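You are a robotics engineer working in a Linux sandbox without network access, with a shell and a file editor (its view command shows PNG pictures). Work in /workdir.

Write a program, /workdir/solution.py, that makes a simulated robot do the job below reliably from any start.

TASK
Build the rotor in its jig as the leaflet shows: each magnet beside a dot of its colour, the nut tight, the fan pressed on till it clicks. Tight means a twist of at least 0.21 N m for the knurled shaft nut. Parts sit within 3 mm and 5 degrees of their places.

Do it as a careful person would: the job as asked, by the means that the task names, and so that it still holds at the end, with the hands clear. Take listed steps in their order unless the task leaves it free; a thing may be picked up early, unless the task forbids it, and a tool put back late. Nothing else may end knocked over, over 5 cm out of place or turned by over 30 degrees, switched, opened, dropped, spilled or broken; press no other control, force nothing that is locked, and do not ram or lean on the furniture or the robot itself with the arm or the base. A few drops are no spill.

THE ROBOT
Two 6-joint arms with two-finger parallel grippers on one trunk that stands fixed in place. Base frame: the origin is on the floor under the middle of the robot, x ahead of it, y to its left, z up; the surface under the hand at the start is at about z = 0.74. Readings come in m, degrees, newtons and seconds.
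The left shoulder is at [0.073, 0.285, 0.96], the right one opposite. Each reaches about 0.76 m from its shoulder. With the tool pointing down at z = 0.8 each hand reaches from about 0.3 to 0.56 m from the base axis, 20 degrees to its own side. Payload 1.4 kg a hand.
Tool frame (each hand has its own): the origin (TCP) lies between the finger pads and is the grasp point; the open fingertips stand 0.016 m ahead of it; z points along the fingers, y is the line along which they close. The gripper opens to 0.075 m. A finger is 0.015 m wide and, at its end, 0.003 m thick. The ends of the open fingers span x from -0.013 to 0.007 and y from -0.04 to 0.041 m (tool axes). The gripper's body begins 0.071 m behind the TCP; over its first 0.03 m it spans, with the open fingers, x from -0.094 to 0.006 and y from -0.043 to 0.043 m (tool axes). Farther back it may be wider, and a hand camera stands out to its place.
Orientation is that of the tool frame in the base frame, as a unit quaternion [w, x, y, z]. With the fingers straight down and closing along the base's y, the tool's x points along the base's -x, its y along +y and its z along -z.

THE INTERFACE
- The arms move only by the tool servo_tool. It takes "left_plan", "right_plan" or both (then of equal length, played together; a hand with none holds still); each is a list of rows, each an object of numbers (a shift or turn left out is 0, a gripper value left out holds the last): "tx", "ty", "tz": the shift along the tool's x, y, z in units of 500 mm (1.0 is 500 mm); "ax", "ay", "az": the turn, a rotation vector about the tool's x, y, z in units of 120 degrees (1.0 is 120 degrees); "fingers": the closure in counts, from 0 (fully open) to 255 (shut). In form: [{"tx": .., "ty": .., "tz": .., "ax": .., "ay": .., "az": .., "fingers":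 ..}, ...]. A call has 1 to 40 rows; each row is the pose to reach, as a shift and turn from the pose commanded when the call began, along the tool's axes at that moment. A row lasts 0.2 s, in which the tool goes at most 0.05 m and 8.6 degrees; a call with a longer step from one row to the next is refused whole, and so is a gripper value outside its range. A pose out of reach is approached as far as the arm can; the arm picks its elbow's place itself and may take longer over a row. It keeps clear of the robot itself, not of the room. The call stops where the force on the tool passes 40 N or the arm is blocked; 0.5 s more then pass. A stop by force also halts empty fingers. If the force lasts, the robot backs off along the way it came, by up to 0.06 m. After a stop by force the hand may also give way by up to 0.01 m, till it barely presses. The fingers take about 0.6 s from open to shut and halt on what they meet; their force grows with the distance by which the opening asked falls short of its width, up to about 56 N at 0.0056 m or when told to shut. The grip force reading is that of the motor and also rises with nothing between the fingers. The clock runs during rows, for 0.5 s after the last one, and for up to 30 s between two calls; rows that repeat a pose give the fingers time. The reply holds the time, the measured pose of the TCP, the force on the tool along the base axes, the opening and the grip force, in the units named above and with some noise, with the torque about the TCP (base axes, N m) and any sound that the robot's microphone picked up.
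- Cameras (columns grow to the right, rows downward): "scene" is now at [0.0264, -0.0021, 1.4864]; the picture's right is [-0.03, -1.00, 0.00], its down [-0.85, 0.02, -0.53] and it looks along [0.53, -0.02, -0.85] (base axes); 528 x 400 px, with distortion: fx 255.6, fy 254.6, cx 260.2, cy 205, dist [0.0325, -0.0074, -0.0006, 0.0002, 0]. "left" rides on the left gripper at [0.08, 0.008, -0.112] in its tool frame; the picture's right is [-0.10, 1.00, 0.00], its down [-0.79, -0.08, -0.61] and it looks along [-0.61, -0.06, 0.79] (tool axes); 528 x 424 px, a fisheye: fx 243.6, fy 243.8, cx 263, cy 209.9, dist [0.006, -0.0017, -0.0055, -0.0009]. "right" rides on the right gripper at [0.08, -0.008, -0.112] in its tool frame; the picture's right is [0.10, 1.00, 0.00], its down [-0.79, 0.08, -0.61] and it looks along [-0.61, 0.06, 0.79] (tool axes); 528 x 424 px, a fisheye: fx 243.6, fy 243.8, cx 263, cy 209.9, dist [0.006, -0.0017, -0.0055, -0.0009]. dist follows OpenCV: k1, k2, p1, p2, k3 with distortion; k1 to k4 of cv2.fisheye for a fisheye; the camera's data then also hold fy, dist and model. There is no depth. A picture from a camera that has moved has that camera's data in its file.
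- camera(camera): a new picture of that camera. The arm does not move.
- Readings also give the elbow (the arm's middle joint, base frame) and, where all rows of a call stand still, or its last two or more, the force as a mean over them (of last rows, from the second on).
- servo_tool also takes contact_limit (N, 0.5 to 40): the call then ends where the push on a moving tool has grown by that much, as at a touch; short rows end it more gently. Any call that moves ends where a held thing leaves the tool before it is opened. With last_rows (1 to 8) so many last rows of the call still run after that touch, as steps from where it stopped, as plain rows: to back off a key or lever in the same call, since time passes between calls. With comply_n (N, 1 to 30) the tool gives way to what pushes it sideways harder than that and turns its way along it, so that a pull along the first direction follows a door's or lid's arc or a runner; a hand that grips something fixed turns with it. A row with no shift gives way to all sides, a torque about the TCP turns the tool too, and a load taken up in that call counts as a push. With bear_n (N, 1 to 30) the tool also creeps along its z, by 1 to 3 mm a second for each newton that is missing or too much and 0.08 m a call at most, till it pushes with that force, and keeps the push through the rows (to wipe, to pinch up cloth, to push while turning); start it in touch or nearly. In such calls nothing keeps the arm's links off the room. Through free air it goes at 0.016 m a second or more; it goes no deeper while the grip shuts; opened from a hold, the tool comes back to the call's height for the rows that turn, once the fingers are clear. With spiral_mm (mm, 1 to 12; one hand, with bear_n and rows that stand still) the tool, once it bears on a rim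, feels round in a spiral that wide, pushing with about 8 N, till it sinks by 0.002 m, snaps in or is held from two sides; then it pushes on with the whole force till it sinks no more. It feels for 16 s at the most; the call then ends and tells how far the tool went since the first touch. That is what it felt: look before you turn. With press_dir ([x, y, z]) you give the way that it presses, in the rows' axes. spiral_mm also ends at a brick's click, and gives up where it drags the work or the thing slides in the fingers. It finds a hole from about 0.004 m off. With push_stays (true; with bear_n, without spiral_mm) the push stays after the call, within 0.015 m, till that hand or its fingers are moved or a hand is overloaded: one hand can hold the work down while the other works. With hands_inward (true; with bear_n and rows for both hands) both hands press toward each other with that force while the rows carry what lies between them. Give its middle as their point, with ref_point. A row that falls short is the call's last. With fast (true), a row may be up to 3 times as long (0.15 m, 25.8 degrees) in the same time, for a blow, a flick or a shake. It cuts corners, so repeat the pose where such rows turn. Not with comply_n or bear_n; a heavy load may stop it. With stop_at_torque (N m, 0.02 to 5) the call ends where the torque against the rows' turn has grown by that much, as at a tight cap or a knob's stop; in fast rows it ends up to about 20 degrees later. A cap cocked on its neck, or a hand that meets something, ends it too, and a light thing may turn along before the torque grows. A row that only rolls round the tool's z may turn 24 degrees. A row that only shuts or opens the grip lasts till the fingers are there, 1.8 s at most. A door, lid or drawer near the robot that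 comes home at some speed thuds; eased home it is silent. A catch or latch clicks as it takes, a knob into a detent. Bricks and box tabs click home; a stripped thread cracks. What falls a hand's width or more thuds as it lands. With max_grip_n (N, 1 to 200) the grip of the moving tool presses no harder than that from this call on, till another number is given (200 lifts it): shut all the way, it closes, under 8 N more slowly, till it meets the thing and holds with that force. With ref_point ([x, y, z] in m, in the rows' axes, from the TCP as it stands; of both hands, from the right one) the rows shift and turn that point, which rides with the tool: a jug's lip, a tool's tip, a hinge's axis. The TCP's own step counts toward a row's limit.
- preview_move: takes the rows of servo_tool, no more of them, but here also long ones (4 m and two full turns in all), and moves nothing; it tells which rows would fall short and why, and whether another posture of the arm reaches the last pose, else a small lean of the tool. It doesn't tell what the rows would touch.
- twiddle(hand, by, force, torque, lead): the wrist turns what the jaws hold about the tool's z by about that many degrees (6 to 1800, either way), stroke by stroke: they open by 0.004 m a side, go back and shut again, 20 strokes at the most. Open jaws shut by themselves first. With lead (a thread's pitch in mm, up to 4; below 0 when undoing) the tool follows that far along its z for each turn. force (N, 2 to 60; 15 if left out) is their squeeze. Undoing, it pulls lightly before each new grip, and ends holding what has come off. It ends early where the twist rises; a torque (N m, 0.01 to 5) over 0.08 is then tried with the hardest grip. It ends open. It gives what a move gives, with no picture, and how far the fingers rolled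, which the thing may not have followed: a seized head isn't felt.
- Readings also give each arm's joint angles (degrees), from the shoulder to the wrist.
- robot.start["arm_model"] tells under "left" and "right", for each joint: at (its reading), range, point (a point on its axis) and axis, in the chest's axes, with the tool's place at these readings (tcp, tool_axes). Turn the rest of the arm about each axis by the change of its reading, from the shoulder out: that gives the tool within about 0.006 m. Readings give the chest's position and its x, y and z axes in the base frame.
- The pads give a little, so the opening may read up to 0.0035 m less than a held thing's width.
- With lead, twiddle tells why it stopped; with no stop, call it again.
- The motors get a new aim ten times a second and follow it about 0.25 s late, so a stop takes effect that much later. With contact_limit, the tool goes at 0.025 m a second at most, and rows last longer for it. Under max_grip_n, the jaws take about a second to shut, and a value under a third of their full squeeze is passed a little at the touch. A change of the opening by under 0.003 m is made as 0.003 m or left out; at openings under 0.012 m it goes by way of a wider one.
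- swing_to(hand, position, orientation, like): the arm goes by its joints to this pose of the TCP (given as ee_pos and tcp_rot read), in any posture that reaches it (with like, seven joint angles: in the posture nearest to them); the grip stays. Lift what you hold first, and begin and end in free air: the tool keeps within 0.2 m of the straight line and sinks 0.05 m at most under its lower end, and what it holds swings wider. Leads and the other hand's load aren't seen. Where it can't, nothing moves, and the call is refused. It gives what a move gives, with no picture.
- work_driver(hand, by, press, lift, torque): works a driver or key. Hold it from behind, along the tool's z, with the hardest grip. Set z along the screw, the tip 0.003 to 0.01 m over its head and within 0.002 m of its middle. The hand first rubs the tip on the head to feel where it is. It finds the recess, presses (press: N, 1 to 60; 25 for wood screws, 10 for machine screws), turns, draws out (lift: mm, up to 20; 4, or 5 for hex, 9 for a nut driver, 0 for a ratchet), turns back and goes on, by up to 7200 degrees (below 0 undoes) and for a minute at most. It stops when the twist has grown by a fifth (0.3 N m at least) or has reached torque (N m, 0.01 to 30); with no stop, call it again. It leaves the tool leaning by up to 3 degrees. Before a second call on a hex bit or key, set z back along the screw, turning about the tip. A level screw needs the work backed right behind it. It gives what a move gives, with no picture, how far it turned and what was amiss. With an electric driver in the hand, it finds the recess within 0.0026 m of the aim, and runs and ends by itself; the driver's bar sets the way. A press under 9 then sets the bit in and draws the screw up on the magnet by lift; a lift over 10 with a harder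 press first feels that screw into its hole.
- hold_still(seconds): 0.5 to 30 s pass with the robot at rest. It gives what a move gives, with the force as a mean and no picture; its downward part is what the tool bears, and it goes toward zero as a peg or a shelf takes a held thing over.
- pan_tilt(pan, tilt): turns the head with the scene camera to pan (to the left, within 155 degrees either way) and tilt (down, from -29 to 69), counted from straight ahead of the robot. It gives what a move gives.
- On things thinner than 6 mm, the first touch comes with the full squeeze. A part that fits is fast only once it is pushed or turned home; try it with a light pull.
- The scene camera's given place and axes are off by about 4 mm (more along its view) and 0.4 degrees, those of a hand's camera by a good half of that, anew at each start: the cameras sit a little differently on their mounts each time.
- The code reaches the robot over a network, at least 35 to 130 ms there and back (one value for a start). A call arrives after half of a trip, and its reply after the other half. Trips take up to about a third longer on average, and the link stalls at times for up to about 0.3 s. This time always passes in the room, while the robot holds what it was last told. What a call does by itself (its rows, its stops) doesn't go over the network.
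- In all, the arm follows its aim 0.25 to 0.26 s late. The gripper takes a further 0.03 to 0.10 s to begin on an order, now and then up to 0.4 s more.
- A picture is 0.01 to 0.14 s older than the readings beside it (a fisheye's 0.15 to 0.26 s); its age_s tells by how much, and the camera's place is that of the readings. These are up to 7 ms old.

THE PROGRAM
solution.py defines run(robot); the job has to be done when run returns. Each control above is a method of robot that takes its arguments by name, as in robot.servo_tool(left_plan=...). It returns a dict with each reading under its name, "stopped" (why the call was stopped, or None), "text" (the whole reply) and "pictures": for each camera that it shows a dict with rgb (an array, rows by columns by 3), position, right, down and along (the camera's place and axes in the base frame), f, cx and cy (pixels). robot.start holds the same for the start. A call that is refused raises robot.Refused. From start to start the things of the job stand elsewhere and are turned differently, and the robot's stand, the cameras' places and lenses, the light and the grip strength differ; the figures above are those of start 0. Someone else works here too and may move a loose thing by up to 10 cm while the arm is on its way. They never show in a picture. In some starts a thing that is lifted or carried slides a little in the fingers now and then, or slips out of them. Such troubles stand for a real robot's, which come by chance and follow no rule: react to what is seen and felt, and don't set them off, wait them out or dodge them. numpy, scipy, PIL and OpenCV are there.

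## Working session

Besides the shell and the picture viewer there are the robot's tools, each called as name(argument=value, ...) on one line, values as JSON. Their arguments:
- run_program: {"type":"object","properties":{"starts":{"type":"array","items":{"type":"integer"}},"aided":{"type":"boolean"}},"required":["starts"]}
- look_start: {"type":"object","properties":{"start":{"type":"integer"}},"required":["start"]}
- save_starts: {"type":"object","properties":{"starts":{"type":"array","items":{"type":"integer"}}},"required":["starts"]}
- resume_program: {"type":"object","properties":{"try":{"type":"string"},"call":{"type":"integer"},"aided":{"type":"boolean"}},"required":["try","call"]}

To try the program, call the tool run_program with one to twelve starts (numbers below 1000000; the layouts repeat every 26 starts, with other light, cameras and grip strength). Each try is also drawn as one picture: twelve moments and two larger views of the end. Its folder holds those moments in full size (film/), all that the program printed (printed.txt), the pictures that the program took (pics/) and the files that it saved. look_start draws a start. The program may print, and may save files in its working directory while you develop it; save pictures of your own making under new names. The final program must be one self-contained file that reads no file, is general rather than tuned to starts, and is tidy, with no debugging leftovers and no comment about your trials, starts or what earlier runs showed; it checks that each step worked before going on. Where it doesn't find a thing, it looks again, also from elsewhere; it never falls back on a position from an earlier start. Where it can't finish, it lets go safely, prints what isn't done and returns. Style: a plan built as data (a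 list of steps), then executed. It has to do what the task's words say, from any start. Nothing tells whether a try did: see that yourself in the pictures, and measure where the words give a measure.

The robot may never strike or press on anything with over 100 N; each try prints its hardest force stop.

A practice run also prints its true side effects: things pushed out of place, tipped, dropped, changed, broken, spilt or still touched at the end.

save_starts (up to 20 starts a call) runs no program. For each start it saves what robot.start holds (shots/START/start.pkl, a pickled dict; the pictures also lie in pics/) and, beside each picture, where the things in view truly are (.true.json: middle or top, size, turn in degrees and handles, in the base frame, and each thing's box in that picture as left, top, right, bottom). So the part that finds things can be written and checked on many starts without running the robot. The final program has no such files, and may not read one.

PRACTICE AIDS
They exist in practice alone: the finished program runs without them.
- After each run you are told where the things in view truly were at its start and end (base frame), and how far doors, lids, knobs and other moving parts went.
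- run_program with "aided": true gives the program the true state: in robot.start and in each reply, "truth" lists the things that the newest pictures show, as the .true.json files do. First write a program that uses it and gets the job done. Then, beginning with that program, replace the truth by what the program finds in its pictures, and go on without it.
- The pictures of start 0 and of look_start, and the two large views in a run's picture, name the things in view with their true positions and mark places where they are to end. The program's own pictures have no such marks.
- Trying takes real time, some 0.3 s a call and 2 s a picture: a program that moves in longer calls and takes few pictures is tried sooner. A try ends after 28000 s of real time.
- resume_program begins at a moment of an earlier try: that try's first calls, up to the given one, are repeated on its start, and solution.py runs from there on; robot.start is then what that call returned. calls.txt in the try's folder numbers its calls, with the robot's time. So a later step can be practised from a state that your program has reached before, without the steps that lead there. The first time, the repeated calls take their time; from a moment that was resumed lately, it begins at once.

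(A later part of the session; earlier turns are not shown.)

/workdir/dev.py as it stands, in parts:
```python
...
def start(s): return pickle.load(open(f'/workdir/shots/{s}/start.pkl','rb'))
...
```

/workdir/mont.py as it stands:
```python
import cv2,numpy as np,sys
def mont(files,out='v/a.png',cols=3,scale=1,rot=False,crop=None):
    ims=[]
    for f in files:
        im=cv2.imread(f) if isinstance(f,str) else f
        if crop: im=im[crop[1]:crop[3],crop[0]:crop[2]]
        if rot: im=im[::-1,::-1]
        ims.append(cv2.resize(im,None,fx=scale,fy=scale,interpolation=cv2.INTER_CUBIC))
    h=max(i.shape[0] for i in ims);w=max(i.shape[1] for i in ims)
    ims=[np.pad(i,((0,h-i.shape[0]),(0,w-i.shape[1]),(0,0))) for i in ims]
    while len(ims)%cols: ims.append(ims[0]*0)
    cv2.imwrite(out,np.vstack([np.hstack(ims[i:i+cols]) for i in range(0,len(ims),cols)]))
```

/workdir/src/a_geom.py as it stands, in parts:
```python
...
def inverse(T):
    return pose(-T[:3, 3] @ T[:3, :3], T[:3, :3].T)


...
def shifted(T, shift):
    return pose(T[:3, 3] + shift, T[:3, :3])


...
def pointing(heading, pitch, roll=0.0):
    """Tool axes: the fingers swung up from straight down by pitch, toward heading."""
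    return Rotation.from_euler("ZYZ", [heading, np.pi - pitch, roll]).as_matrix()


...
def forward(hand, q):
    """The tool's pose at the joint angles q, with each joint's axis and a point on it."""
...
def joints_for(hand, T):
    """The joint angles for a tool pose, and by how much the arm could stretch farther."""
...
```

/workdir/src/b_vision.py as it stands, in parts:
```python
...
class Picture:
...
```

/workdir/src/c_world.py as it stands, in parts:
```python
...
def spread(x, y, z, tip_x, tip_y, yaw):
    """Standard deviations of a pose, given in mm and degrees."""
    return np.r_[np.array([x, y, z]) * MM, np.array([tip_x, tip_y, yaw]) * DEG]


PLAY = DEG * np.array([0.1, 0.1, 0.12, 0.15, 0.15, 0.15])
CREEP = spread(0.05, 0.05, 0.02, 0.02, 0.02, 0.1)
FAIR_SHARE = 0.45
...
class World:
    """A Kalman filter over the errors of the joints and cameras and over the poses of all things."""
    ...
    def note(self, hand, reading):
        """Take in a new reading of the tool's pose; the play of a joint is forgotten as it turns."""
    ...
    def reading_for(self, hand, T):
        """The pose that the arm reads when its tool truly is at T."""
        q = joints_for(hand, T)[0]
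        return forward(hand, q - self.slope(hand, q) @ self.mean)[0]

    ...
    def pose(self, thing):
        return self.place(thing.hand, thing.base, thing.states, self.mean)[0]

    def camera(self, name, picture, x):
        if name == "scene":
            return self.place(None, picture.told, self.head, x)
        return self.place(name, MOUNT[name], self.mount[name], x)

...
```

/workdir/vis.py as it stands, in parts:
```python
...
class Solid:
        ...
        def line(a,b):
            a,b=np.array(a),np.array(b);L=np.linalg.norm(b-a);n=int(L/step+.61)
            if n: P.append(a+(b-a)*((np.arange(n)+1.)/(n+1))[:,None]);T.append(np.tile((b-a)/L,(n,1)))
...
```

```bash
cd /workdir; python3 - <<'E'
s=open('src/c_world.py').read()
s=s.replace("CREEP = spread(0.05, 0.05, 0.02, 0.02, 0.02, 0.1)","CREEP = spread(0.05, 0.05, 0, 0, 0, 0.1)")
open('src/c_world.py','w').write(s)
E
cat > src/e_arm.py <<'E'


# ---------------------------------------------------------------- driving the arms

OPEN = 75 * MM


class Rig:
    """The robot, with its latest readings and what has been learnt from them."""

    def __init__(self, robot):
        self.robot, self.world, self.state = robot, World(), {}
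        self.take(robot.start)
        self.arms = {hand: Arm(self, hand) for hand in HANDS}

    def take(self, reply):
        self.state.update(reply)
        for hand in HANDS:
            self.world.note(hand, self.reading(hand))
            self.world.width[hand] = self.state[hand + "_width"]

    def reading(self, hand):
        w, x, y, z = self.state[hand + "_tcp_rot"]
        return pose(self.state[hand + "_ee_pos"], Rotation.from_quat([x, y, z, w]).as_matrix())

    def call(self, control, **arguments):
        reply = getattr(self.robot, control)(**arguments)
        self.take(reply)
        return reply

    def picture(self, camera):
        time.sleep(0.5)
        return Picture(self.robot.camera(camera=camera)["pictures"][camera])


class Arm:
    """Poses given to an arm are true ones; only its aim is counted as the readings are."""

    def __init__(self, rig, hand):
        self.rig, self.world, self.hand = rig, rig.world, hand
        self.aim = rig.reading(hand)

    @property
    def tool(self):
        return self.world.tool(self.hand)

    def send(self, aims, width=None, **options):
        """One call of servo_tool through the given aims."""
        rows = []
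        for aim in aims:
            step = inverse(self.aim) @ aim
            values = np.r_[step[:3, 3] / 0.5, Rotation.from_matrix(step[:3, :3]).as_rotvec() / (120 * DEG)]
            rows.append(dict(zip(("tx", "ty", "tz", "ax", "ay", "az"), values.tolist())))
            if width is not None:
                rows[-1]["fingers"] = int(np.clip(round(255 * (1 - width / OPEN)), 0, 255))
        reply = self.rig.call("servo_tool", **{self.hand + "_plan": rows}, **options)
        self.aim = self.rig.reading(self.hand) if reply["stopped"] or "bear_n" in options else aims[-1]
        return reply

    def swing(self, T):
        aim = self.world.reading_for(self.hand, T)
        x, y, z, w = Rotation.from_matrix(aim[:3, :3]).as_quat().tolist()
        self.rig.call("swing_to", hand=self.hand, position=aim[:3, 3].tolist(), orientation=[w, x, y, z])
        self.aim = aim
E
cat > devtail.py <<'E'


# ======== development harness (not part of the final program)
import pickle, traceback, os
np.set_printoptions(linewidth=200, precision=2, suppress=True)
def mmdeg(v): return np.asarray(v) * [1e3, 1e3, 1e3, 1 / DEG, 1 / DEG, 1 / DEG]
LOG = []
class Spy:
    def __init__(self, robot): self._r = robot; self.start = robot.start; self.Refused = robot.Refused; self.n = 0
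    def __getattr__(self, name):
        def f(**k):
            r = getattr(self._r, name)(**k); self.n += 1
            e = {a: b for a, b in r.items() if a != 'pictures'}
            if r.get('pictures'):
                e['pictures'] = {c: {**p, 'rgb': cv2.imencode('.png', p['rgb'], [cv2.IMWRITE_PNG_COMPRESSION, 1])[1]} for c, p in r['pictures'].items()}
            LOG.append(('call', self.n, name, k, e))
            return r
        return f
def dump():
    pickle.dump(LOG, open('log.pkl', 'wb'))
E
cat > x1.py <<'E'
def run(robot):
    robot=Spy(robot);LOG.append(('start',robot.start))
    rig=Rig(robot);rng=np.random.default_rng(int(robot.start['left_ee_pos'][0]*1e4))
    try:
        park={h:pose([.22,.5*SIDE[h],.98],pointing(45*DEG*SIDE[h],10*DEG)) for h in HANDS}
        for h,a in rig.arms.items():
            T=a.tool
            if T[2,3]<.96: a.send([shifted(T,UP*(.97-T[2,3])*i/6) for i in range(1,7)])
        for h,a in rig.arms.items(): a.swing(park[h])
        rig.call('pan_tilt',pan=0,tilt=55);rig.call('hold_still',seconds=.5);rig.picture('scene')
        for h,a in rig.arms.items():
            s=SIDE[h]
            for T in (pose([.36,.16*s,.97],pointing(-15*DEG*s,10*DEG)),pose([.48,.12*s,.92],pointing(-30*DEG*s,25*DEG))):
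                a.swing(T);rig.call('hold_still',seconds=.5);rig.picture(h)
            a.swing(pose([.55,0,.93],pointing(rng.uniform(-50,10)*DEG*s,42*DEG)));rig.call('hold_still',seconds=.5)
            q0=joints_for(h,a.aim)[0];q=q0.copy()
            for i in range(24):
                d=rng.choice([0,0,.05,.15,.3,.6,1.2,2],6)*rng.choice([-1,1],6)*DEG
                d[abs(q+d-q0)>2.5*DEG]*=-1
                n=int(rng.choice([1,3]))
                while np.linalg.norm(gap(a.aim,forward(h,q+d)[0])[:3])>.045*n: n+=1
                a.send([forward(h,q+d*(j+1)/n)[0] for j in range(n)]);q=q+d
                LOG.append(('id',h,q.copy(),d,n,rig.world.joints[h].copy()))
            a.swing(park[h])
    except Exception: traceback.print_exc()
    dump()
E
cat > build.sh <<'E'
#!/bin/sh
cd /workdir; cat src/*.py devtail.py "$@" > solution.py; python3 -m py_compile solution.py && wc -l solution.py
E
chmod +x build.sh; ./build.sh x1.py
```

```text
724 solution.py
```

run_program(starts=[0,1,2,3,4,5])

```text
start 0: the program ran to its end; ended at 70 s after 71 calls; force stops 0; side effects: none; picture: runs/009_start0/film.png
truly, at the start (base frame, m): collared shaft middle [0.423, 0.203, 0.797], turned -64.0 degrees; slotted core middle [0.344, 0.042, 0.756], turned -101.0 degrees; brass end ring middle [0.614, -0.154, 0.747], turned -115.0 degrees; red magnet middle [0.402, -0.17, 0.761], turned -71.0 degrees; blue magnet middle [0.417, -0.215, 0.761], turned -71.0 degrees; red magnet middle [0.432, -0.259, 0.761], turned -71.0 degrees; blue magnet middle [0.447, -0.155, 0.761], turned -71.0 degrees; red magnet middle [0.462, -0.199, 0.761], turned -71.0 degrees; blue magnet middle [0.477, -0.244, 0.761], turned -71.0 degrees; knurled shaft nut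 middle [0.589, -0.225, 0.746], turned 67.0 degrees; cooling fan middle [0.665, -0.308, 0.747], turned -167.0 degrees; magnet holder middle [0.439, -0.207, 0.747], turned -71.0 degrees; shaft holder middle [0.605, 0.04, 0.754], turned -90.0 degrees
truly, at the end (base frame, m): collared shaft middle [0.423, 0.203, 0.797], turned -64.0 degrees; slotted core middle [0.344, 0.042, 0.756], turned -101.0 degrees; brass end ring middle [0.614, -0.154, 0.747], turned -115.0 degrees; red magnet middle [0.402, -0.17, 0.761], turned -71.0 degrees; blue magnet middle [0.417, -0.215, 0.761], turned -71.0 degrees; red magnet middle [0.432, -0.259, 0.761], turned -71.0 degrees; blue magnet middle [0.447, -0.155, 0.761], turned -71.0 degrees; red magnet middle [0.462, -0.199, 0.761], turned -71.0 degrees; blue magnet middle [0.477, -0.244, 0.761], turned -71.0 degrees; knurled shaft nut middle [0.589, -0.225, 0.746], turned 67.0 degrees; cooling fan middle [0.665, -0.308, 0.747], turned -167.0 degrees; magnet holder middle [0.439, -0.207, 0.747], turned -71.0 degrees

start 1: the program ran to its end; ended at 75 s after 71 calls; force stops 0; side effects: none; picture: runs/009_start1/film.png
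truly, at the start (base frame, m): collared shaft middle [0.442, 0.198, 0.797], turned -151.0 degrees; slotted core middle [0.498, 0.067, 0.756], turned -99.0 degrees; brass end ring middle [0.65, -0.15, 0.747], turned 98.0 degrees; red magnet middle [0.45, -0.26, 0.761], turned -112.0 degrees; blue magnet middle [0.432, -0.304, 0.761], turned -112.0 degrees; red magnet middle [0.414, -0.347, 0.761], turned -112.0 degrees; blue magnet middle [0.494, -0.278, 0.761], turned -112.0 degrees; red magnet middle [0.477, -0.322, 0.761], turned -112.0 degrees; blue magnet middle [0.459, -0.365, 0.761], turned -112.0 degrees; knurled shaft nut middle [0.588, -0.253, 0.746], turned 127.0 degrees; cooling fan middle [0.784, -0.278, 0.747], turned 12.0 degrees; magnet holder middle [0.454, -0.313, 0.747], turned -112.0 degrees; shaft holder middle [0.605, 0.04, 0.754], turned -90.0 degrees
truly, at the end (base frame, m): collared shaft middle [0.442, 0.198, 0.797], turned -151.0 degrees; slotted core middle [0.498, 0.067, 0.756], turned -99.0 degrees; brass end ring middle [0.65, -0.15, 0.747], turned 98.0 degrees; red magnet middle [0.45, -0.26, 0.761], turned -112.0 degrees; blue magnet middle [0.432, -0.304, 0.761], turned -112.0 degrees; red magnet middle [0.414, -0.347, 0.761], turned -112.0 degrees; blue magnet middle [0.494, -0.278, 0.761], turned -112.0 degrees; red magnet middle [0.477, -0.322, 0.761], turned -112.0 degrees; blue magnet middle [0.459, -0.365, 0.761], turned -112.0 degrees; knurled shaft nut middle [0.588, -0.253, 0.746], turned 127.0 degrees; cooling fan middle [0.784, -0.278, 0.747], turned 12.0 degrees; magnet holder middle [0.454, -0.313, 0.747], turned -112.0 degrees

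start 2: the program ran to its end; ended at 73 s after 71 calls; force stops 0; side effects: none; picture: runs/009_start2/film.png
truly, at the start (base frame, m): collared shaft middle [0.395, 0.127, 0.797], turned -50.0 degrees; slotted core middle [0.647, 0.039, 0.756], turned -154.0 degrees; brass end ring middle [0.43, 0.221, 0.747], turned 126.0 degrees; red magnet middle [0.407, 0.003, 0.761], turned -55.0 degrees; blue magnet middle [0.434, -0.035, 0.761], turned -55.0 degrees; red magnet middle [0.461, -0.074, 0.761], turned -55.0 degrees; blue magnet middle [0.446, 0.031, 0.761], turned -55.0 degrees; red magnet middle [0.473, -0.008, 0.761], turned -55.0 degrees; blue magnet middle [0.5, -0.046, 0.761], turned -55.0 degrees; knurled shaft nut middle [0.619, -0.086, 0.746], turned 108.0 degrees; cooling fan middle [0.673, -0.16, 0.747], turned -2.0 degrees; magnet holder middle [0.454, -0.022, 0.747], turned -55.0 degrees; shaft holder middle [0.605, 0.24, 0.754], turned -90.0 degrees
truly, at the end (base frame, m): collared shaft middle [0.395, 0.127, 0.797], turned -50.0 degrees; slotted core middle [0.647, 0.039, 0.756], turned -154.0 degrees; brass end ring middle [0.43, 0.221, 0.747], turned 126.0 degrees; red magnet middle [0.407, 0.003, 0.761], turned -55.0 degrees; blue magnet middle [0.434, -0.035, 0.761], turned -55.0 degrees; red magnet middle [0.461, -0.074, 0.761], turned -55.0 degrees; blue magnet middle [0.446, 0.031, 0.761], turned -55.0 degrees; red magnet middle [0.473, -0.008, 0.761], turned -55.0 degrees; blue magnet middle [0.5, -0.046, 0.761], turned -55.0 degrees; knurled shaft nut middle [0.619, -0.086, 0.746], turned 108.0 degrees; cooling fan middle [0.673, -0.16, 0.747], turned -2.0 degrees

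start 3: the program ran to its end; ended at 73 s after 71 calls; force stops 0; side effects: none; picture: runs/009_start3/film.png
truly, at the start (base frame, m): collared shaft middle [0.44, 0.122, 0.797], turned 103.0 degrees; slotted core middle [0.43, 0.009, 0.756], turned 153.0 degrees; brass end ring middle [0.457, 0.223, 0.747], turned -119.0 degrees; red magnet middle [0.422, -0.076, 0.761], turned -86.0 degrees; blue magnet middle [0.426, -0.123, 0.761], turned -86.0 degrees; red magnet middle [0.43, -0.17, 0.761], turned -86.0 degrees; blue magnet middle [0.47, -0.073, 0.761], turned -86.0 degrees; red magnet middle [0.474, -0.119, 0.761], turned -86.0 degrees; blue magnet middle [0.477, -0.166, 0.761], turned -86.0 degrees; knurled shaft nut middle [0.6, -0.118, 0.746], turned 76.0 degrees; cooling fan middle [0.711, -0.23, 0.747], turned -125.0 degrees; magnet holder middle [0.45, -0.121, 0.747], turned -86.0 degrees; shaft holder middle [0.605, 0.19, 0.754], turned -90.0 degrees
truly, at the end (base frame, m): collared shaft middle [0.44, 0.122, 0.797], turned 103.0 degrees; slotted core middle [0.43, 0.009, 0.756], turned 153.0 degrees; brass end ring middle [0.457, 0.223, 0.747], turned -119.0 degrees; red magnet middle [0.422, -0.076, 0.761], turned -86.0 degrees; blue magnet middle [0.426, -0.123, 0.761], turned -86.0 degrees; red magnet middle [0.43, -0.17, 0.761], turned -86.0 degrees; blue magnet middle [0.47, -0.073, 0.761], turned -86.0 degrees; red magnet middle [0.474, -0.119, 0.761], turned -86.0 degrees; blue magnet middle [0.477, -0.166, 0.761], turned -86.0 degrees; knurled shaft nut middle [0.6, -0.118, 0.746], turned 76.0 degrees; cooling fan middle [0.711, -0.23, 0.747], turned -125.0 degrees

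start 4: the program ran to its end; ended at 79 s after 71 calls; force stops 0; side effects: none; picture: runs/009_start4/film.png
truly, at the start (base frame, m): collared shaft middle [0.659, 0.132, 0.797], turned 21.0 degrees; slotted core middle [0.387, 0.075, 0.756], turned 97.0 degrees; brass end ring middle [0.489, 0.452, 0.747], turned 142.0 degrees; red magnet middle [0.471, -0.055, 0.761], turned -90.0 degrees; blue magnet middle [0.471, -0.102, 0.761], turned -90.0 degrees; red magnet middle [0.472, -0.149, 0.761], turned -90.0 degrees; blue magnet middle [0.519, -0.055, 0.761], turned -90.0 degrees; red magnet middle [0.519, -0.102, 0.761], turned -90.0 degrees; blue magnet middle [0.52, -0.149, 0.761], turned -90.0 degrees; knurled shaft nut middle [0.685, 0.014, 0.746], turned 22.0 degrees; cooling fan middle [0.655, -0.088, 0.747], turned -38.0 degrees; magnet holder middle [0.495, -0.102, 0.747], turned -90.0 degrees; shaft holder middle [0.605, 0.24, 0.754], turned -90.0 degrees
truly, at the end (base frame, m): collared shaft middle [0.659, 0.132, 0.797], turned 21.0 degrees; slotted core middle [0.387, 0.075, 0.756], turned 97.0 degrees; brass end ring middle [0.489, 0.452, 0.747], turned 142.0 degrees; red magnet middle [0.471, -0.055, 0.761], turned -90.0 degrees; blue magnet middle [0.471, -0.102, 0.761], turned -90.0 degrees; red magnet middle [0.472, -0.149, 0.761], turned -90.0 degrees; blue magnet middle [0.519, -0.055, 0.761], turned -90.0 degrees; red magnet middle [0.519, -0.102, 0.761], turned -90.0 degrees; blue magnet middle [0.52, -0.149, 0.761], turned -90.0 degrees; knurled shaft nut middle [0.685, 0.014, 0.746], turned 22.0 degrees; cooling fan middle [0.655, -0.088, 0.747], turned -38.0 degrees

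start 5: the program ran to its end; ended at 74 s after 71 calls; force stops 0; side effects: none; picture: runs/009_start5/film.png
truly, at the start (base frame, m): collared shaft middle [0.643, -0.242, 0.797], turned -162.0 degrees; slotted core middle [0.447, -0.16, 0.756], turned 141.0 degrees; brass end ring middle [0.482, 0.043, 0.747], turned -167.0 degrees; red magnet middle [0.483, -0.277, 0.761], turned -95.0 degrees; blue magnet middle [0.479, -0.324, 0.761], turned -95.0 degrees; red magnet middle [0.475, -0.371, 0.761], turned -95.0 degrees; blue magnet middle [0.531, -0.281, 0.761], turned -95.0 degrees; red magnet middle [0.527, -0.328, 0.761], turned -95.0 degrees; blue magnet middle [0.523, -0.375, 0.761], turned -95.0 degrees; knurled shaft nut middle [0.662, -0.109, 0.746], turned -147.0 degrees; cooling fan middle [0.685, -0.36, 0.747], turned 24.0 degrees; magnet holder middle [0.503, -0.326, 0.747], turned -95.0 degrees; shaft holder middle [0.605, 0.04, 0.754], turned -90.0 degrees
truly, at the end (base frame, m): collared shaft middle [0.643, -0.242, 0.797], turned -162.0 degrees; slotted core middle [0.447, -0.16, 0.756], turned 141.0 degrees; brass end ring middle [0.482, 0.043, 0.747], turned -167.0 degrees; red magnet middle [0.483, -0.277, 0.761], turned -95.0 degrees; blue magnet middle [0.479, -0.324, 0.761], turned -95.0 degrees; red magnet middle [0.475, -0.371, 0.761], turned -95.0 degrees; blue magnet middle [0.531, -0.281, 0.761], turned -95.0 degrees; red magnet middle [0.527, -0.328, 0.761], turned -95.0 degrees; blue magnet middle [0.523, -0.375, 0.761], turned -95.0 degrees; knurled shaft nut middle [0.662, -0.109, 0.746], turned -147.0 degrees; cooling fan middle [0.685, -0.36, 0.747], turned 24.0 degrees; magnet holder middle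 [0.503, -0.326, 0.747], turned -95.0 degrees
```

```bash
ls /workdir/runs
```

```text
002_start1
004_start6
005_start6
006_start6
007_start6
008_start6
009_start0
009_start1
009_start2
009_start3
009_start4
009_start5
```

```bash
cd /workdir; cat runs/009_start*/printed.txt; cat >> dev.py <<'E'
def load(run):
    L=pickle.load(open(f'/workdir/runs/{run}/log.pkl','rb'))
    return L
def unpack(p): return Picture({**p,'rgb':cv2.imdecode(p['rgb'],1)})
E
cat plot.py | head -30; cat > t4.py <<'E'
from dev import *
# lag (read - aim) after a step, against the commanded step, per joint
W=300;im=np.full((W*4,W*6,3),255,np.uint8);cols=[(0,0,255),(0,160,0),(255,0,0),(0,160,200),(200,0,200),(0,0,0)]
for s in range(6):
    L=load(f'009_start{s}')
    for hi,h in enumerate(HANDS):
        I=[e for e in L if e[0]=='id' and e[1]==h]
        lag=np.array([e[5]-e[2] for e in I])/DEG;d=np.array([e[3] for e in I])/DEG;r=np.array([e[5] for e in I])/DEG
        print(s,h[0],'mean',lag.mean(0),'up',np.array([lag[d[:,j]>1,j].mean() for j in range(6)]),'down',np.array([lag[d[:,j]<-1,j].mean() for j in range(6)]))
        for j in range(6):
            for i in range(1,len(I)):
                cv2.circle(im,(int(W*j+W/2+d[i,j]*70+s*1.5-4),int(W*hi+W/2-lag[i,j]*100)),2,cols[s],-1)
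                cv2.circle(im,(int(W*j+W/2+(d[i,j]-lag[i-1,j])*50),int(W*(2+hi)+W/2-(r[i,j]-r[i-1,j])*50)),2,cols[s],-1)
for j in range(6):
    for i in range(4):
        cv2.rectangle(im,(W*j,W*i),(W*j+W,W*i+W),(0,0,0));cv2.line(im,(W*j,W*i+W//2),(W*j+W,W*i+W//2),(180,180,180));cv2.line(im,(W*j+W//2,W*i),(W*j+W//2,W*i+W),(180,180,180))
cv2.imwrite('v/a.png',im)
E
python3 t4.py 2>&1 | grep -v -i warn
```

```text
import cv2,numpy as np
COL=[(200,60,0),(0,120,255),(0,0,0),(0,160,0),(160,0,160),(0,0,220)]
def panel(series,w=1500,h=200,title='',xs=None,line=True):
    im=np.full((h,w,3),255,np.uint8)
    al=np.concatenate([np.asarray(s,float) for s in series]);lo,hi=np.nanmin(al),np.nanmax(al);hi+=1e-9
    X=[np.arange(len(s)) if xs is None else np.asarray(xs) for s in series]
    x0,x1=min(x.min() for x in X),max(x.max() for x in X)
    Y=lambda v:int(h-8-(v-lo)/(hi-lo)*(h-16))
    st=10**np.floor(np.log10((hi-lo)/2)); st*= 2 if (hi-lo)/st>10 else 1
    for v in np.arange(np.ceil(lo/st)*st,hi,st):
        cv2.line(im,(40,Y(v)),(w,Y(v)),(215,215,215),1);cv2.putText(im,'%.3g'%round(v,9),(0,Y(v)+4),0,.38,(0,0,0))
    for k,(s,x) in enumerate(zip(series,X)):
        P=[(int(45+(a-x0)/(x1-x0+1e-12)*(w-55)),Y(v)) for a,v in zip(x,s) if np.isfinite(v)]
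        if line: cv2.polylines(im,[np.array(P)],False,COL[k%6],1,cv2.LINE_AA)
        for p in P: cv2.circle(im,p,2,COL[k%6],-1)
    cv2.putText(im,title+('' if xs is None else ' x:%.3g..%.3g'%(x0,x1)),(50,14),0,.45,(0,0,200))
    return im
def save(ps,out='v/a.png',cols=1): cv2.imwrite(out,np.vstack([np.hstack(ps[i:i+cols]) for i in range(0,len(ps),cols)]))
  print(s,h[0],'mean',lag.mean(0),'up',np.array([lag[d[:,j]>1,j].mean() for j in range(6)]),'down',np.array([lag[d[:,j]<-1,j].mean() for j in range(6)]))
  ret = ret.dtype.type(ret / rcount)
0 l mean [ 0.03  0.09  0.12 -0.14  0.14  0.3 ] up [-0.06 -0.36  0.03 -0.81 -0.5  -0.59] down [ 0.09  0.31 -0.08  0.83  0.74  0.75]
0 r mean [-0.01 -0.08  0.13  0.08 -0.11  0.03] up [-0.08 -0.69 -0.51 -0.53 -0.58 -0.67] down [ 0.01  0.25 -0.49  0.76  0.52  0.75]
1 l mean [ 0.01 -0.05  0.32 -0.2   0.07  0.01] up [-0.06 -0.38  0.33 -0.93 -0.66 -0.53] down [0.09 0.43 0.35 0.66 0.72 0.62]
1 r mean [-0.01  0.03  0.06 -0.08  0.02  0.03] up [-0.05 -0.39 -0.11 -0.71 -0.72 -0.85] down [0.01 0.53 0.17 0.66 0.64 0.53]
2 l mean [-0.01 -0.01  0.2  -0.06  0.11 -0.05] up [-0.04 -0.42  0.09 -0.83 -0.64 -0.63] down [0.03 0.22 0.74 0.75 0.65 0.71]
2 r mean [-0.01 -0.01  0.02  0.14 -0.12 -0.04] up [-0.17 -0.29  0.05 -1.19 -0.87 -0.34] down [0.08 0.43 0.53 0.93 0.6  0.56]
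3 l mean [-0.    0.01  0.05 -0.01  0.04  0.22] up [-0.13 -0.49 -0.   -0.95 -0.5  -0.7 ] down [0.15 0.56 0.15 0.7  0.76 0.48]
3 r mean [ 0.   -0.    0.12  0.08 -0.19 -0.07] up [-0.09 -0.27 -0.06 -0.6  -0.62 -0.55] down [0.07 0.28 0.13 0.61 0.48 0.63]
4 l mean [0.01 0.11 0.05 0.25 0.03 0.14] up [-0.06 -0.27 -0.47 -0.62   nan -0.83] down [-0.02  0.66  0.21  0.71  0.63  0.46]
4 r mean [-0.01 -0.08  0.09  0.01 -0.01 -0.01] up [-0.08 -0.37  0.03 -0.88   nan -0.62] down [ 0.03  0.01 -0.22  1.    0.63  0.51]
5 l mean [-0.02 -0.06  0.28 -0.01  0.13 -0.06] up [-0.09 -0.5   0.17 -1.11 -0.58 -0.7 ] down [0.09 0.16 0.71 0.72 0.7  0.78]
5 r mean [ 0.04  0.05  0.05  0.11 -0.11  0.16] up [ 0.17 -0.41  0.06 -0.63 -0.65 -0.77] down [ 0.11  0.43 -0.06  1.12  0.7   0.6 ]
```

View /workdir/v/a.png

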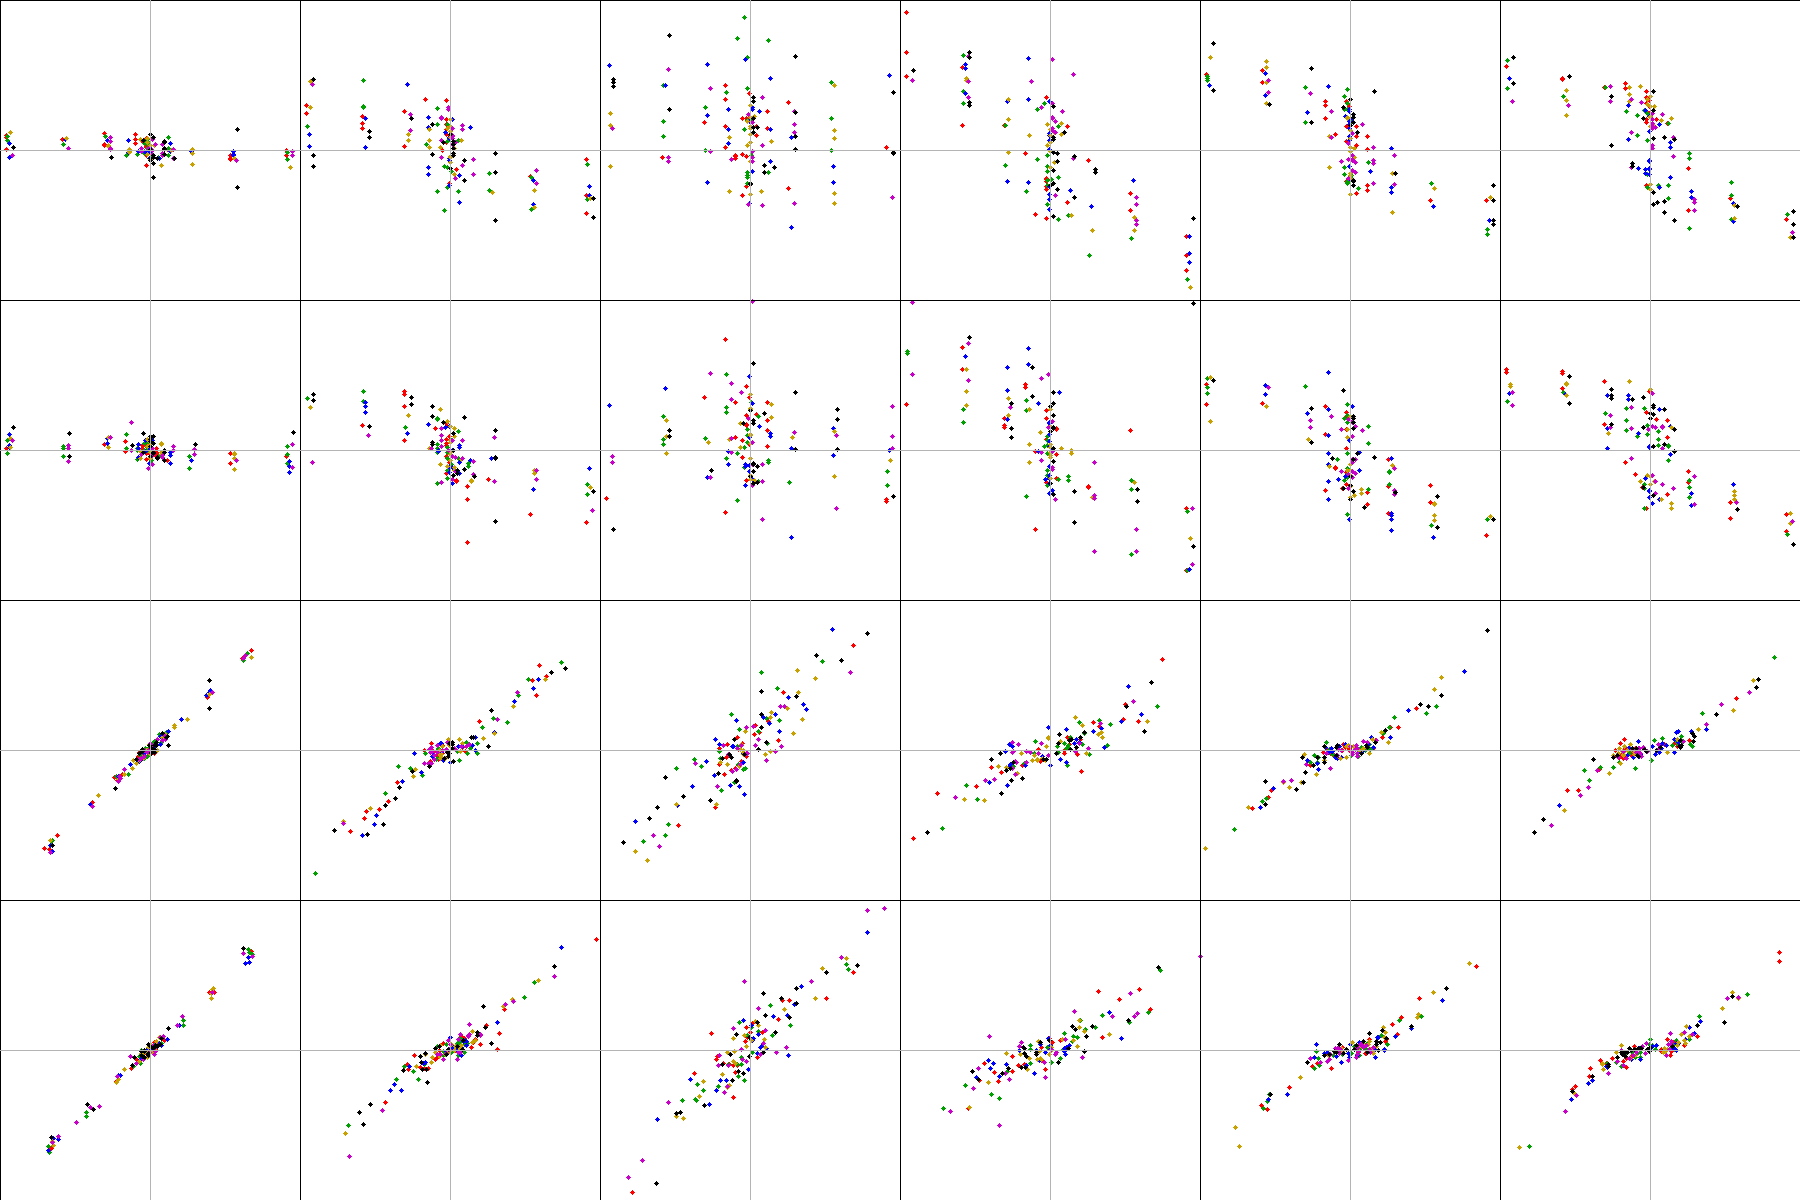

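```bash
cd /workdir; cat > t5.py <<'E'
from dev import *
def canon(h,a):
    q=np.array(a)[[0,1,3,4,5,6]].astype(float)
    if h=='left': q=np.array([-q[0],q[1],q[2],q[3],180-q[4],-q[5]])
    return q
rows=[]
for s in range(6):
    L=load(f'009_start{s}');prev=None
    for i,e in enumerate(L):
        if e[0]=='id':
            h=e[1];r=canon(h,L[i-1][4][h+'_joint angles']);p=canon(h,L[i-2][4][h+'_joint angles']) if L[i-2][0]=='call' else canon(h,L[i-3][4][h+'_joint angles'])
            rows.append((s,h,e[2]/DEG,e[3]/DEG,e[4],r,p,e[5]/DEG))
for r in rows[24:48]: print(r[4],r[3],(r[5]-r[2]),r[5]-r[6])
A=np.array([r[2] for r in rows]);D=np.array([r[3] for r in rows]);R=np.array([r[5] for r in rows]);P=np.array([r[6] for r in rows])
print('ik noise',np.std([r[7]-r[5] for r in rows],0))
for j in range(6):
    best=min((np.std(R[:,j]-np.clip(P[:,j],A[:,j]-b,A[:,j]+b)),b) for b in np.arange(0,1.2,.05))
    res=R[:,j]-np.clip(P[:,j],A[:,j]-best[1],A[:,j]+best[1])
    X=np.c_[np.tanh(D/.5),np.tanh(D/.03),P-(A-D),np.ones(len(D))];c=np.linalg.lstsq(X,res,rcond=None)[0]
    print(j,np.round(best,2),np.std(res-X@c).round(2),c)
E
python3 t5.py
```

```text
3 [ 0.    0.6   0.05 -0.05 -0.    0.  ] [ 0.14 -0.35  0.1   0.08 -0.26 -0.47] [ 0.1  0.7 -0.4 -0.3  0.2  0.2]
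3 [-0.6   0.15  0.   -0.6   0.3   2.  ] [ 0.04 -0.3   0.3   0.38 -0.36 -0.67] [-0.7  0.2  0.2 -0.3  0.2  1.8]
3 [-0.05  0.3   0.3   0.15  0.6  -0.3 ] [ 0.09 -0.5   0.2   0.03 -0.46 -0.17] [ 0.   0.1  0.2 -0.2  0.5  0.2]
1 [ 0.15  0.6   0.   -0.   -0.05  0.3 ] [ 0.04 -0.3  -0.1   0.03 -0.31 -0.47] [ 0.1  0.8 -0.3  0.   0.1  0. ]
1 [ 0.05 -0.   -0.   -1.2  -0.15 -2.  ] [-0.01 -0.1  -0.2   0.93 -0.16  0.83] [ 0.   0.2 -0.1 -0.3  0.  -0.7]
3 [ 0.05  0.05 -0.05  0.    1.2   0.3 ] [ 0.04 -0.15  0.15  0.33 -0.36  0.33] [ 0.1  0.   0.3 -0.6  1.  -0.2]
1 [-0.3  0.3 -0.   0.6  0.6 -1.2] [ 0.04 -0.35  0.15 -0.27 -0.66  0.83] [-0.3  0.1  0.   0.   0.3 -0.7]
1 [-0.05  0.15 -0.15 -0.15 -0.3   0.3 ] [-0.01 -0.4   0.2  -0.12 -0.36  0.13] [-0.1  0.1 -0.1  0.   0.  -0.4]
1 [ 1.2  -0.6   0.05  2.    0.3   0.6 ] [-0.01  0.1   0.55 -1.22 -0.56 -0.37] [ 1.2 -0.1  0.4  0.9  0.1  0.1]
1 [-0.   -1.2  -0.15 -0.15 -0.15 -1.2 ] [-0.01  0.3   0.3  -0.57 -0.31  0.53] [ 0.  -1.  -0.4  0.5  0.1 -0.3]
3 [ 0.15 -0.6   2.    0.6  -0.   -0.6 ] [-0.06  0.6  -0.5  -0.27 -0.31  0.63] [ 0.1 -0.3  1.2  0.9  0.  -0.5]
3 [-0.    0.05  0.15 -2.   -2.    0.15] [0.04 0.15 0.35 0.53 0.59 0.38] [ 0.1 -0.4  1.  -1.2 -1.1 -0.1]
1 [-0.  -0.  -2.  -0.3 -0.   0. ] [-0.06  0.25 -0.35  0.53  0.39  0.38] [-0.1  0.1 -2.7 -0.3 -0.2  0. ]
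1 [-2.  -0.   0.3  0.   0.   0.6] [ 0.04  0.15  0.15  0.43 -0.01 -0.22] [-1.9 -0.1  0.8 -0.1 -0.4  0. ]
1 [ 0.3  -0.6  -0.05  0.15 -1.2  -1.2 ] [-0.06  0.45  0.1   0.18  0.49  0.78] [ 0.2 -0.3 -0.1 -0.1 -0.7 -0.2]
3 [-0.  -0.   2.  -1.2  1.2  1.2] [-0.06  0.25 -0.6   0.88 -0.51 -0.52] [ 0.  -0.2  1.3 -0.5  0.2 -0.1]
1 [ 1.2  -0.6   0.05 -0.3   2.   -0.05] [-0.16  0.55 -0.15  0.88 -0.91 -0.47] [ 1.1 -0.3  0.5 -0.3  1.6  0. ]
3 [-0.05  0.   -0.6   0.15 -0.   -0.15] [-0.01  0.15  0.25  0.43 -0.31 -0.32] [ 0.1 -0.4 -0.2 -0.3  0.6  0. ]
3 [ 0.15 -0.15  0.    2.   -2.   -0.6 ] [ 0.04  0.3   0.15 -0.47  0.39  0.28] [ 0.2  0.  -0.1  1.1 -1.3  0. ]
1 [-0.3  1.2  0.3 -0.6 -0.3  1.2] [ 0.14 -0.7   0.55  0.13  0.49 -0.62] [-0.2  0.2  0.7  0.  -0.2  0.3]
1 [ 0.    0.3  -0.3   0.15  0.   -0.  ] [ 0.04 -0.9   1.05 -0.32  0.39 -0.62] [-0.1  0.1  0.2 -0.3 -0.1  0. ]
1 [-0.05  2.    0.    0.    0.6   2.  ] [ 0.09 -0.7   0.65 -0.32 -0.11 -0.82] [ 0.   2.2 -0.4  0.   0.1  1.8]
1 [ 0.15 -0.    0.3  -0.6  -0.3  -2.  ] [-0.06 -0.2  -0.05  0.28  0.19  0.88] [ 0.   0.5 -0.4  0.   0.  -0.3]
3 [ 2.    0.   -0.3   1.2   0.    0.05] [-0.06 -0.1  -0.45 -0.02  0.19  0.53] [ 2.   0.1 -0.7  0.9  0.  -0.3]
ik noise [0.04 0.07 0.13 0.11 0.06 0.05]
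0 [0.08 0.05] 0.07 [-0.03  0.03  0.02  0.   -0.03  0.    0.02 -0.01 -0.01 -0.    0.01 -0.    0.2  -0.03 -0.01  0.01 -0.01 -0.    0.01]
1 [0.16 0.3 ] 0.15 [-0.03 -0.1   0.05  0.04 -0.08  0.02  0.02  0.04 -0.03 -0.04  0.05 -0.02  0.03 -0.06 -0.05 -0.02 -0.01 -0.01 -0.  ]
2 [0.35 0.1 ] 0.33 [ 0.02  0.06 -0.06  0.01  0.12  0.06  0.01 -0.01  0.04  0.08 -0.1  -0.03  0.21  0.07  0.15  0.07  0.06 -0.    0.09]
3 [0.25 0.65] 0.22 [-0.01  0.02  0.11 -0.09  0.    0.01  0.01 -0.02 -0.06  0.02  0.01  0.01  0.07 -0.14 -0.2  -0.2   0.    0.01  0.  ]
4 [0.14 0.55] 0.12 [ 0.02  0.01  0.05 -0.04 -0.08  0.03 -0.01 -0.01 -0.03  0.03  0.05 -0.03  0.17 -0.02  0.04  0.02 -0.12  0.02  0.  ]
5 [0.12 0.6 ] 0.11 [ 0.02 -0.02 -0.03 -0.02 -0.   -0.03  0.01  0.    0.02  0.03  0.01  0.03  0.1   0.04  0.   -0.01 -0.   -0.11  0.01]
```

```bash
cd /workdir; cat > t6.py <<'E'
from dev import *
ims=[]
for s in range(6):
    L=load(f'009_start{s}');P=[e[4]['pictures'] for e in L if e[0]=='call' and e[2]=='camera']
    ims.append(unpack(P[0]['scene']).rgb.astype(np.uint8)[30:310,40:490,::-1])
mont(ims,cols=3,scale=1.35)
E
python3 t6.py
```

```text
(no output)
```

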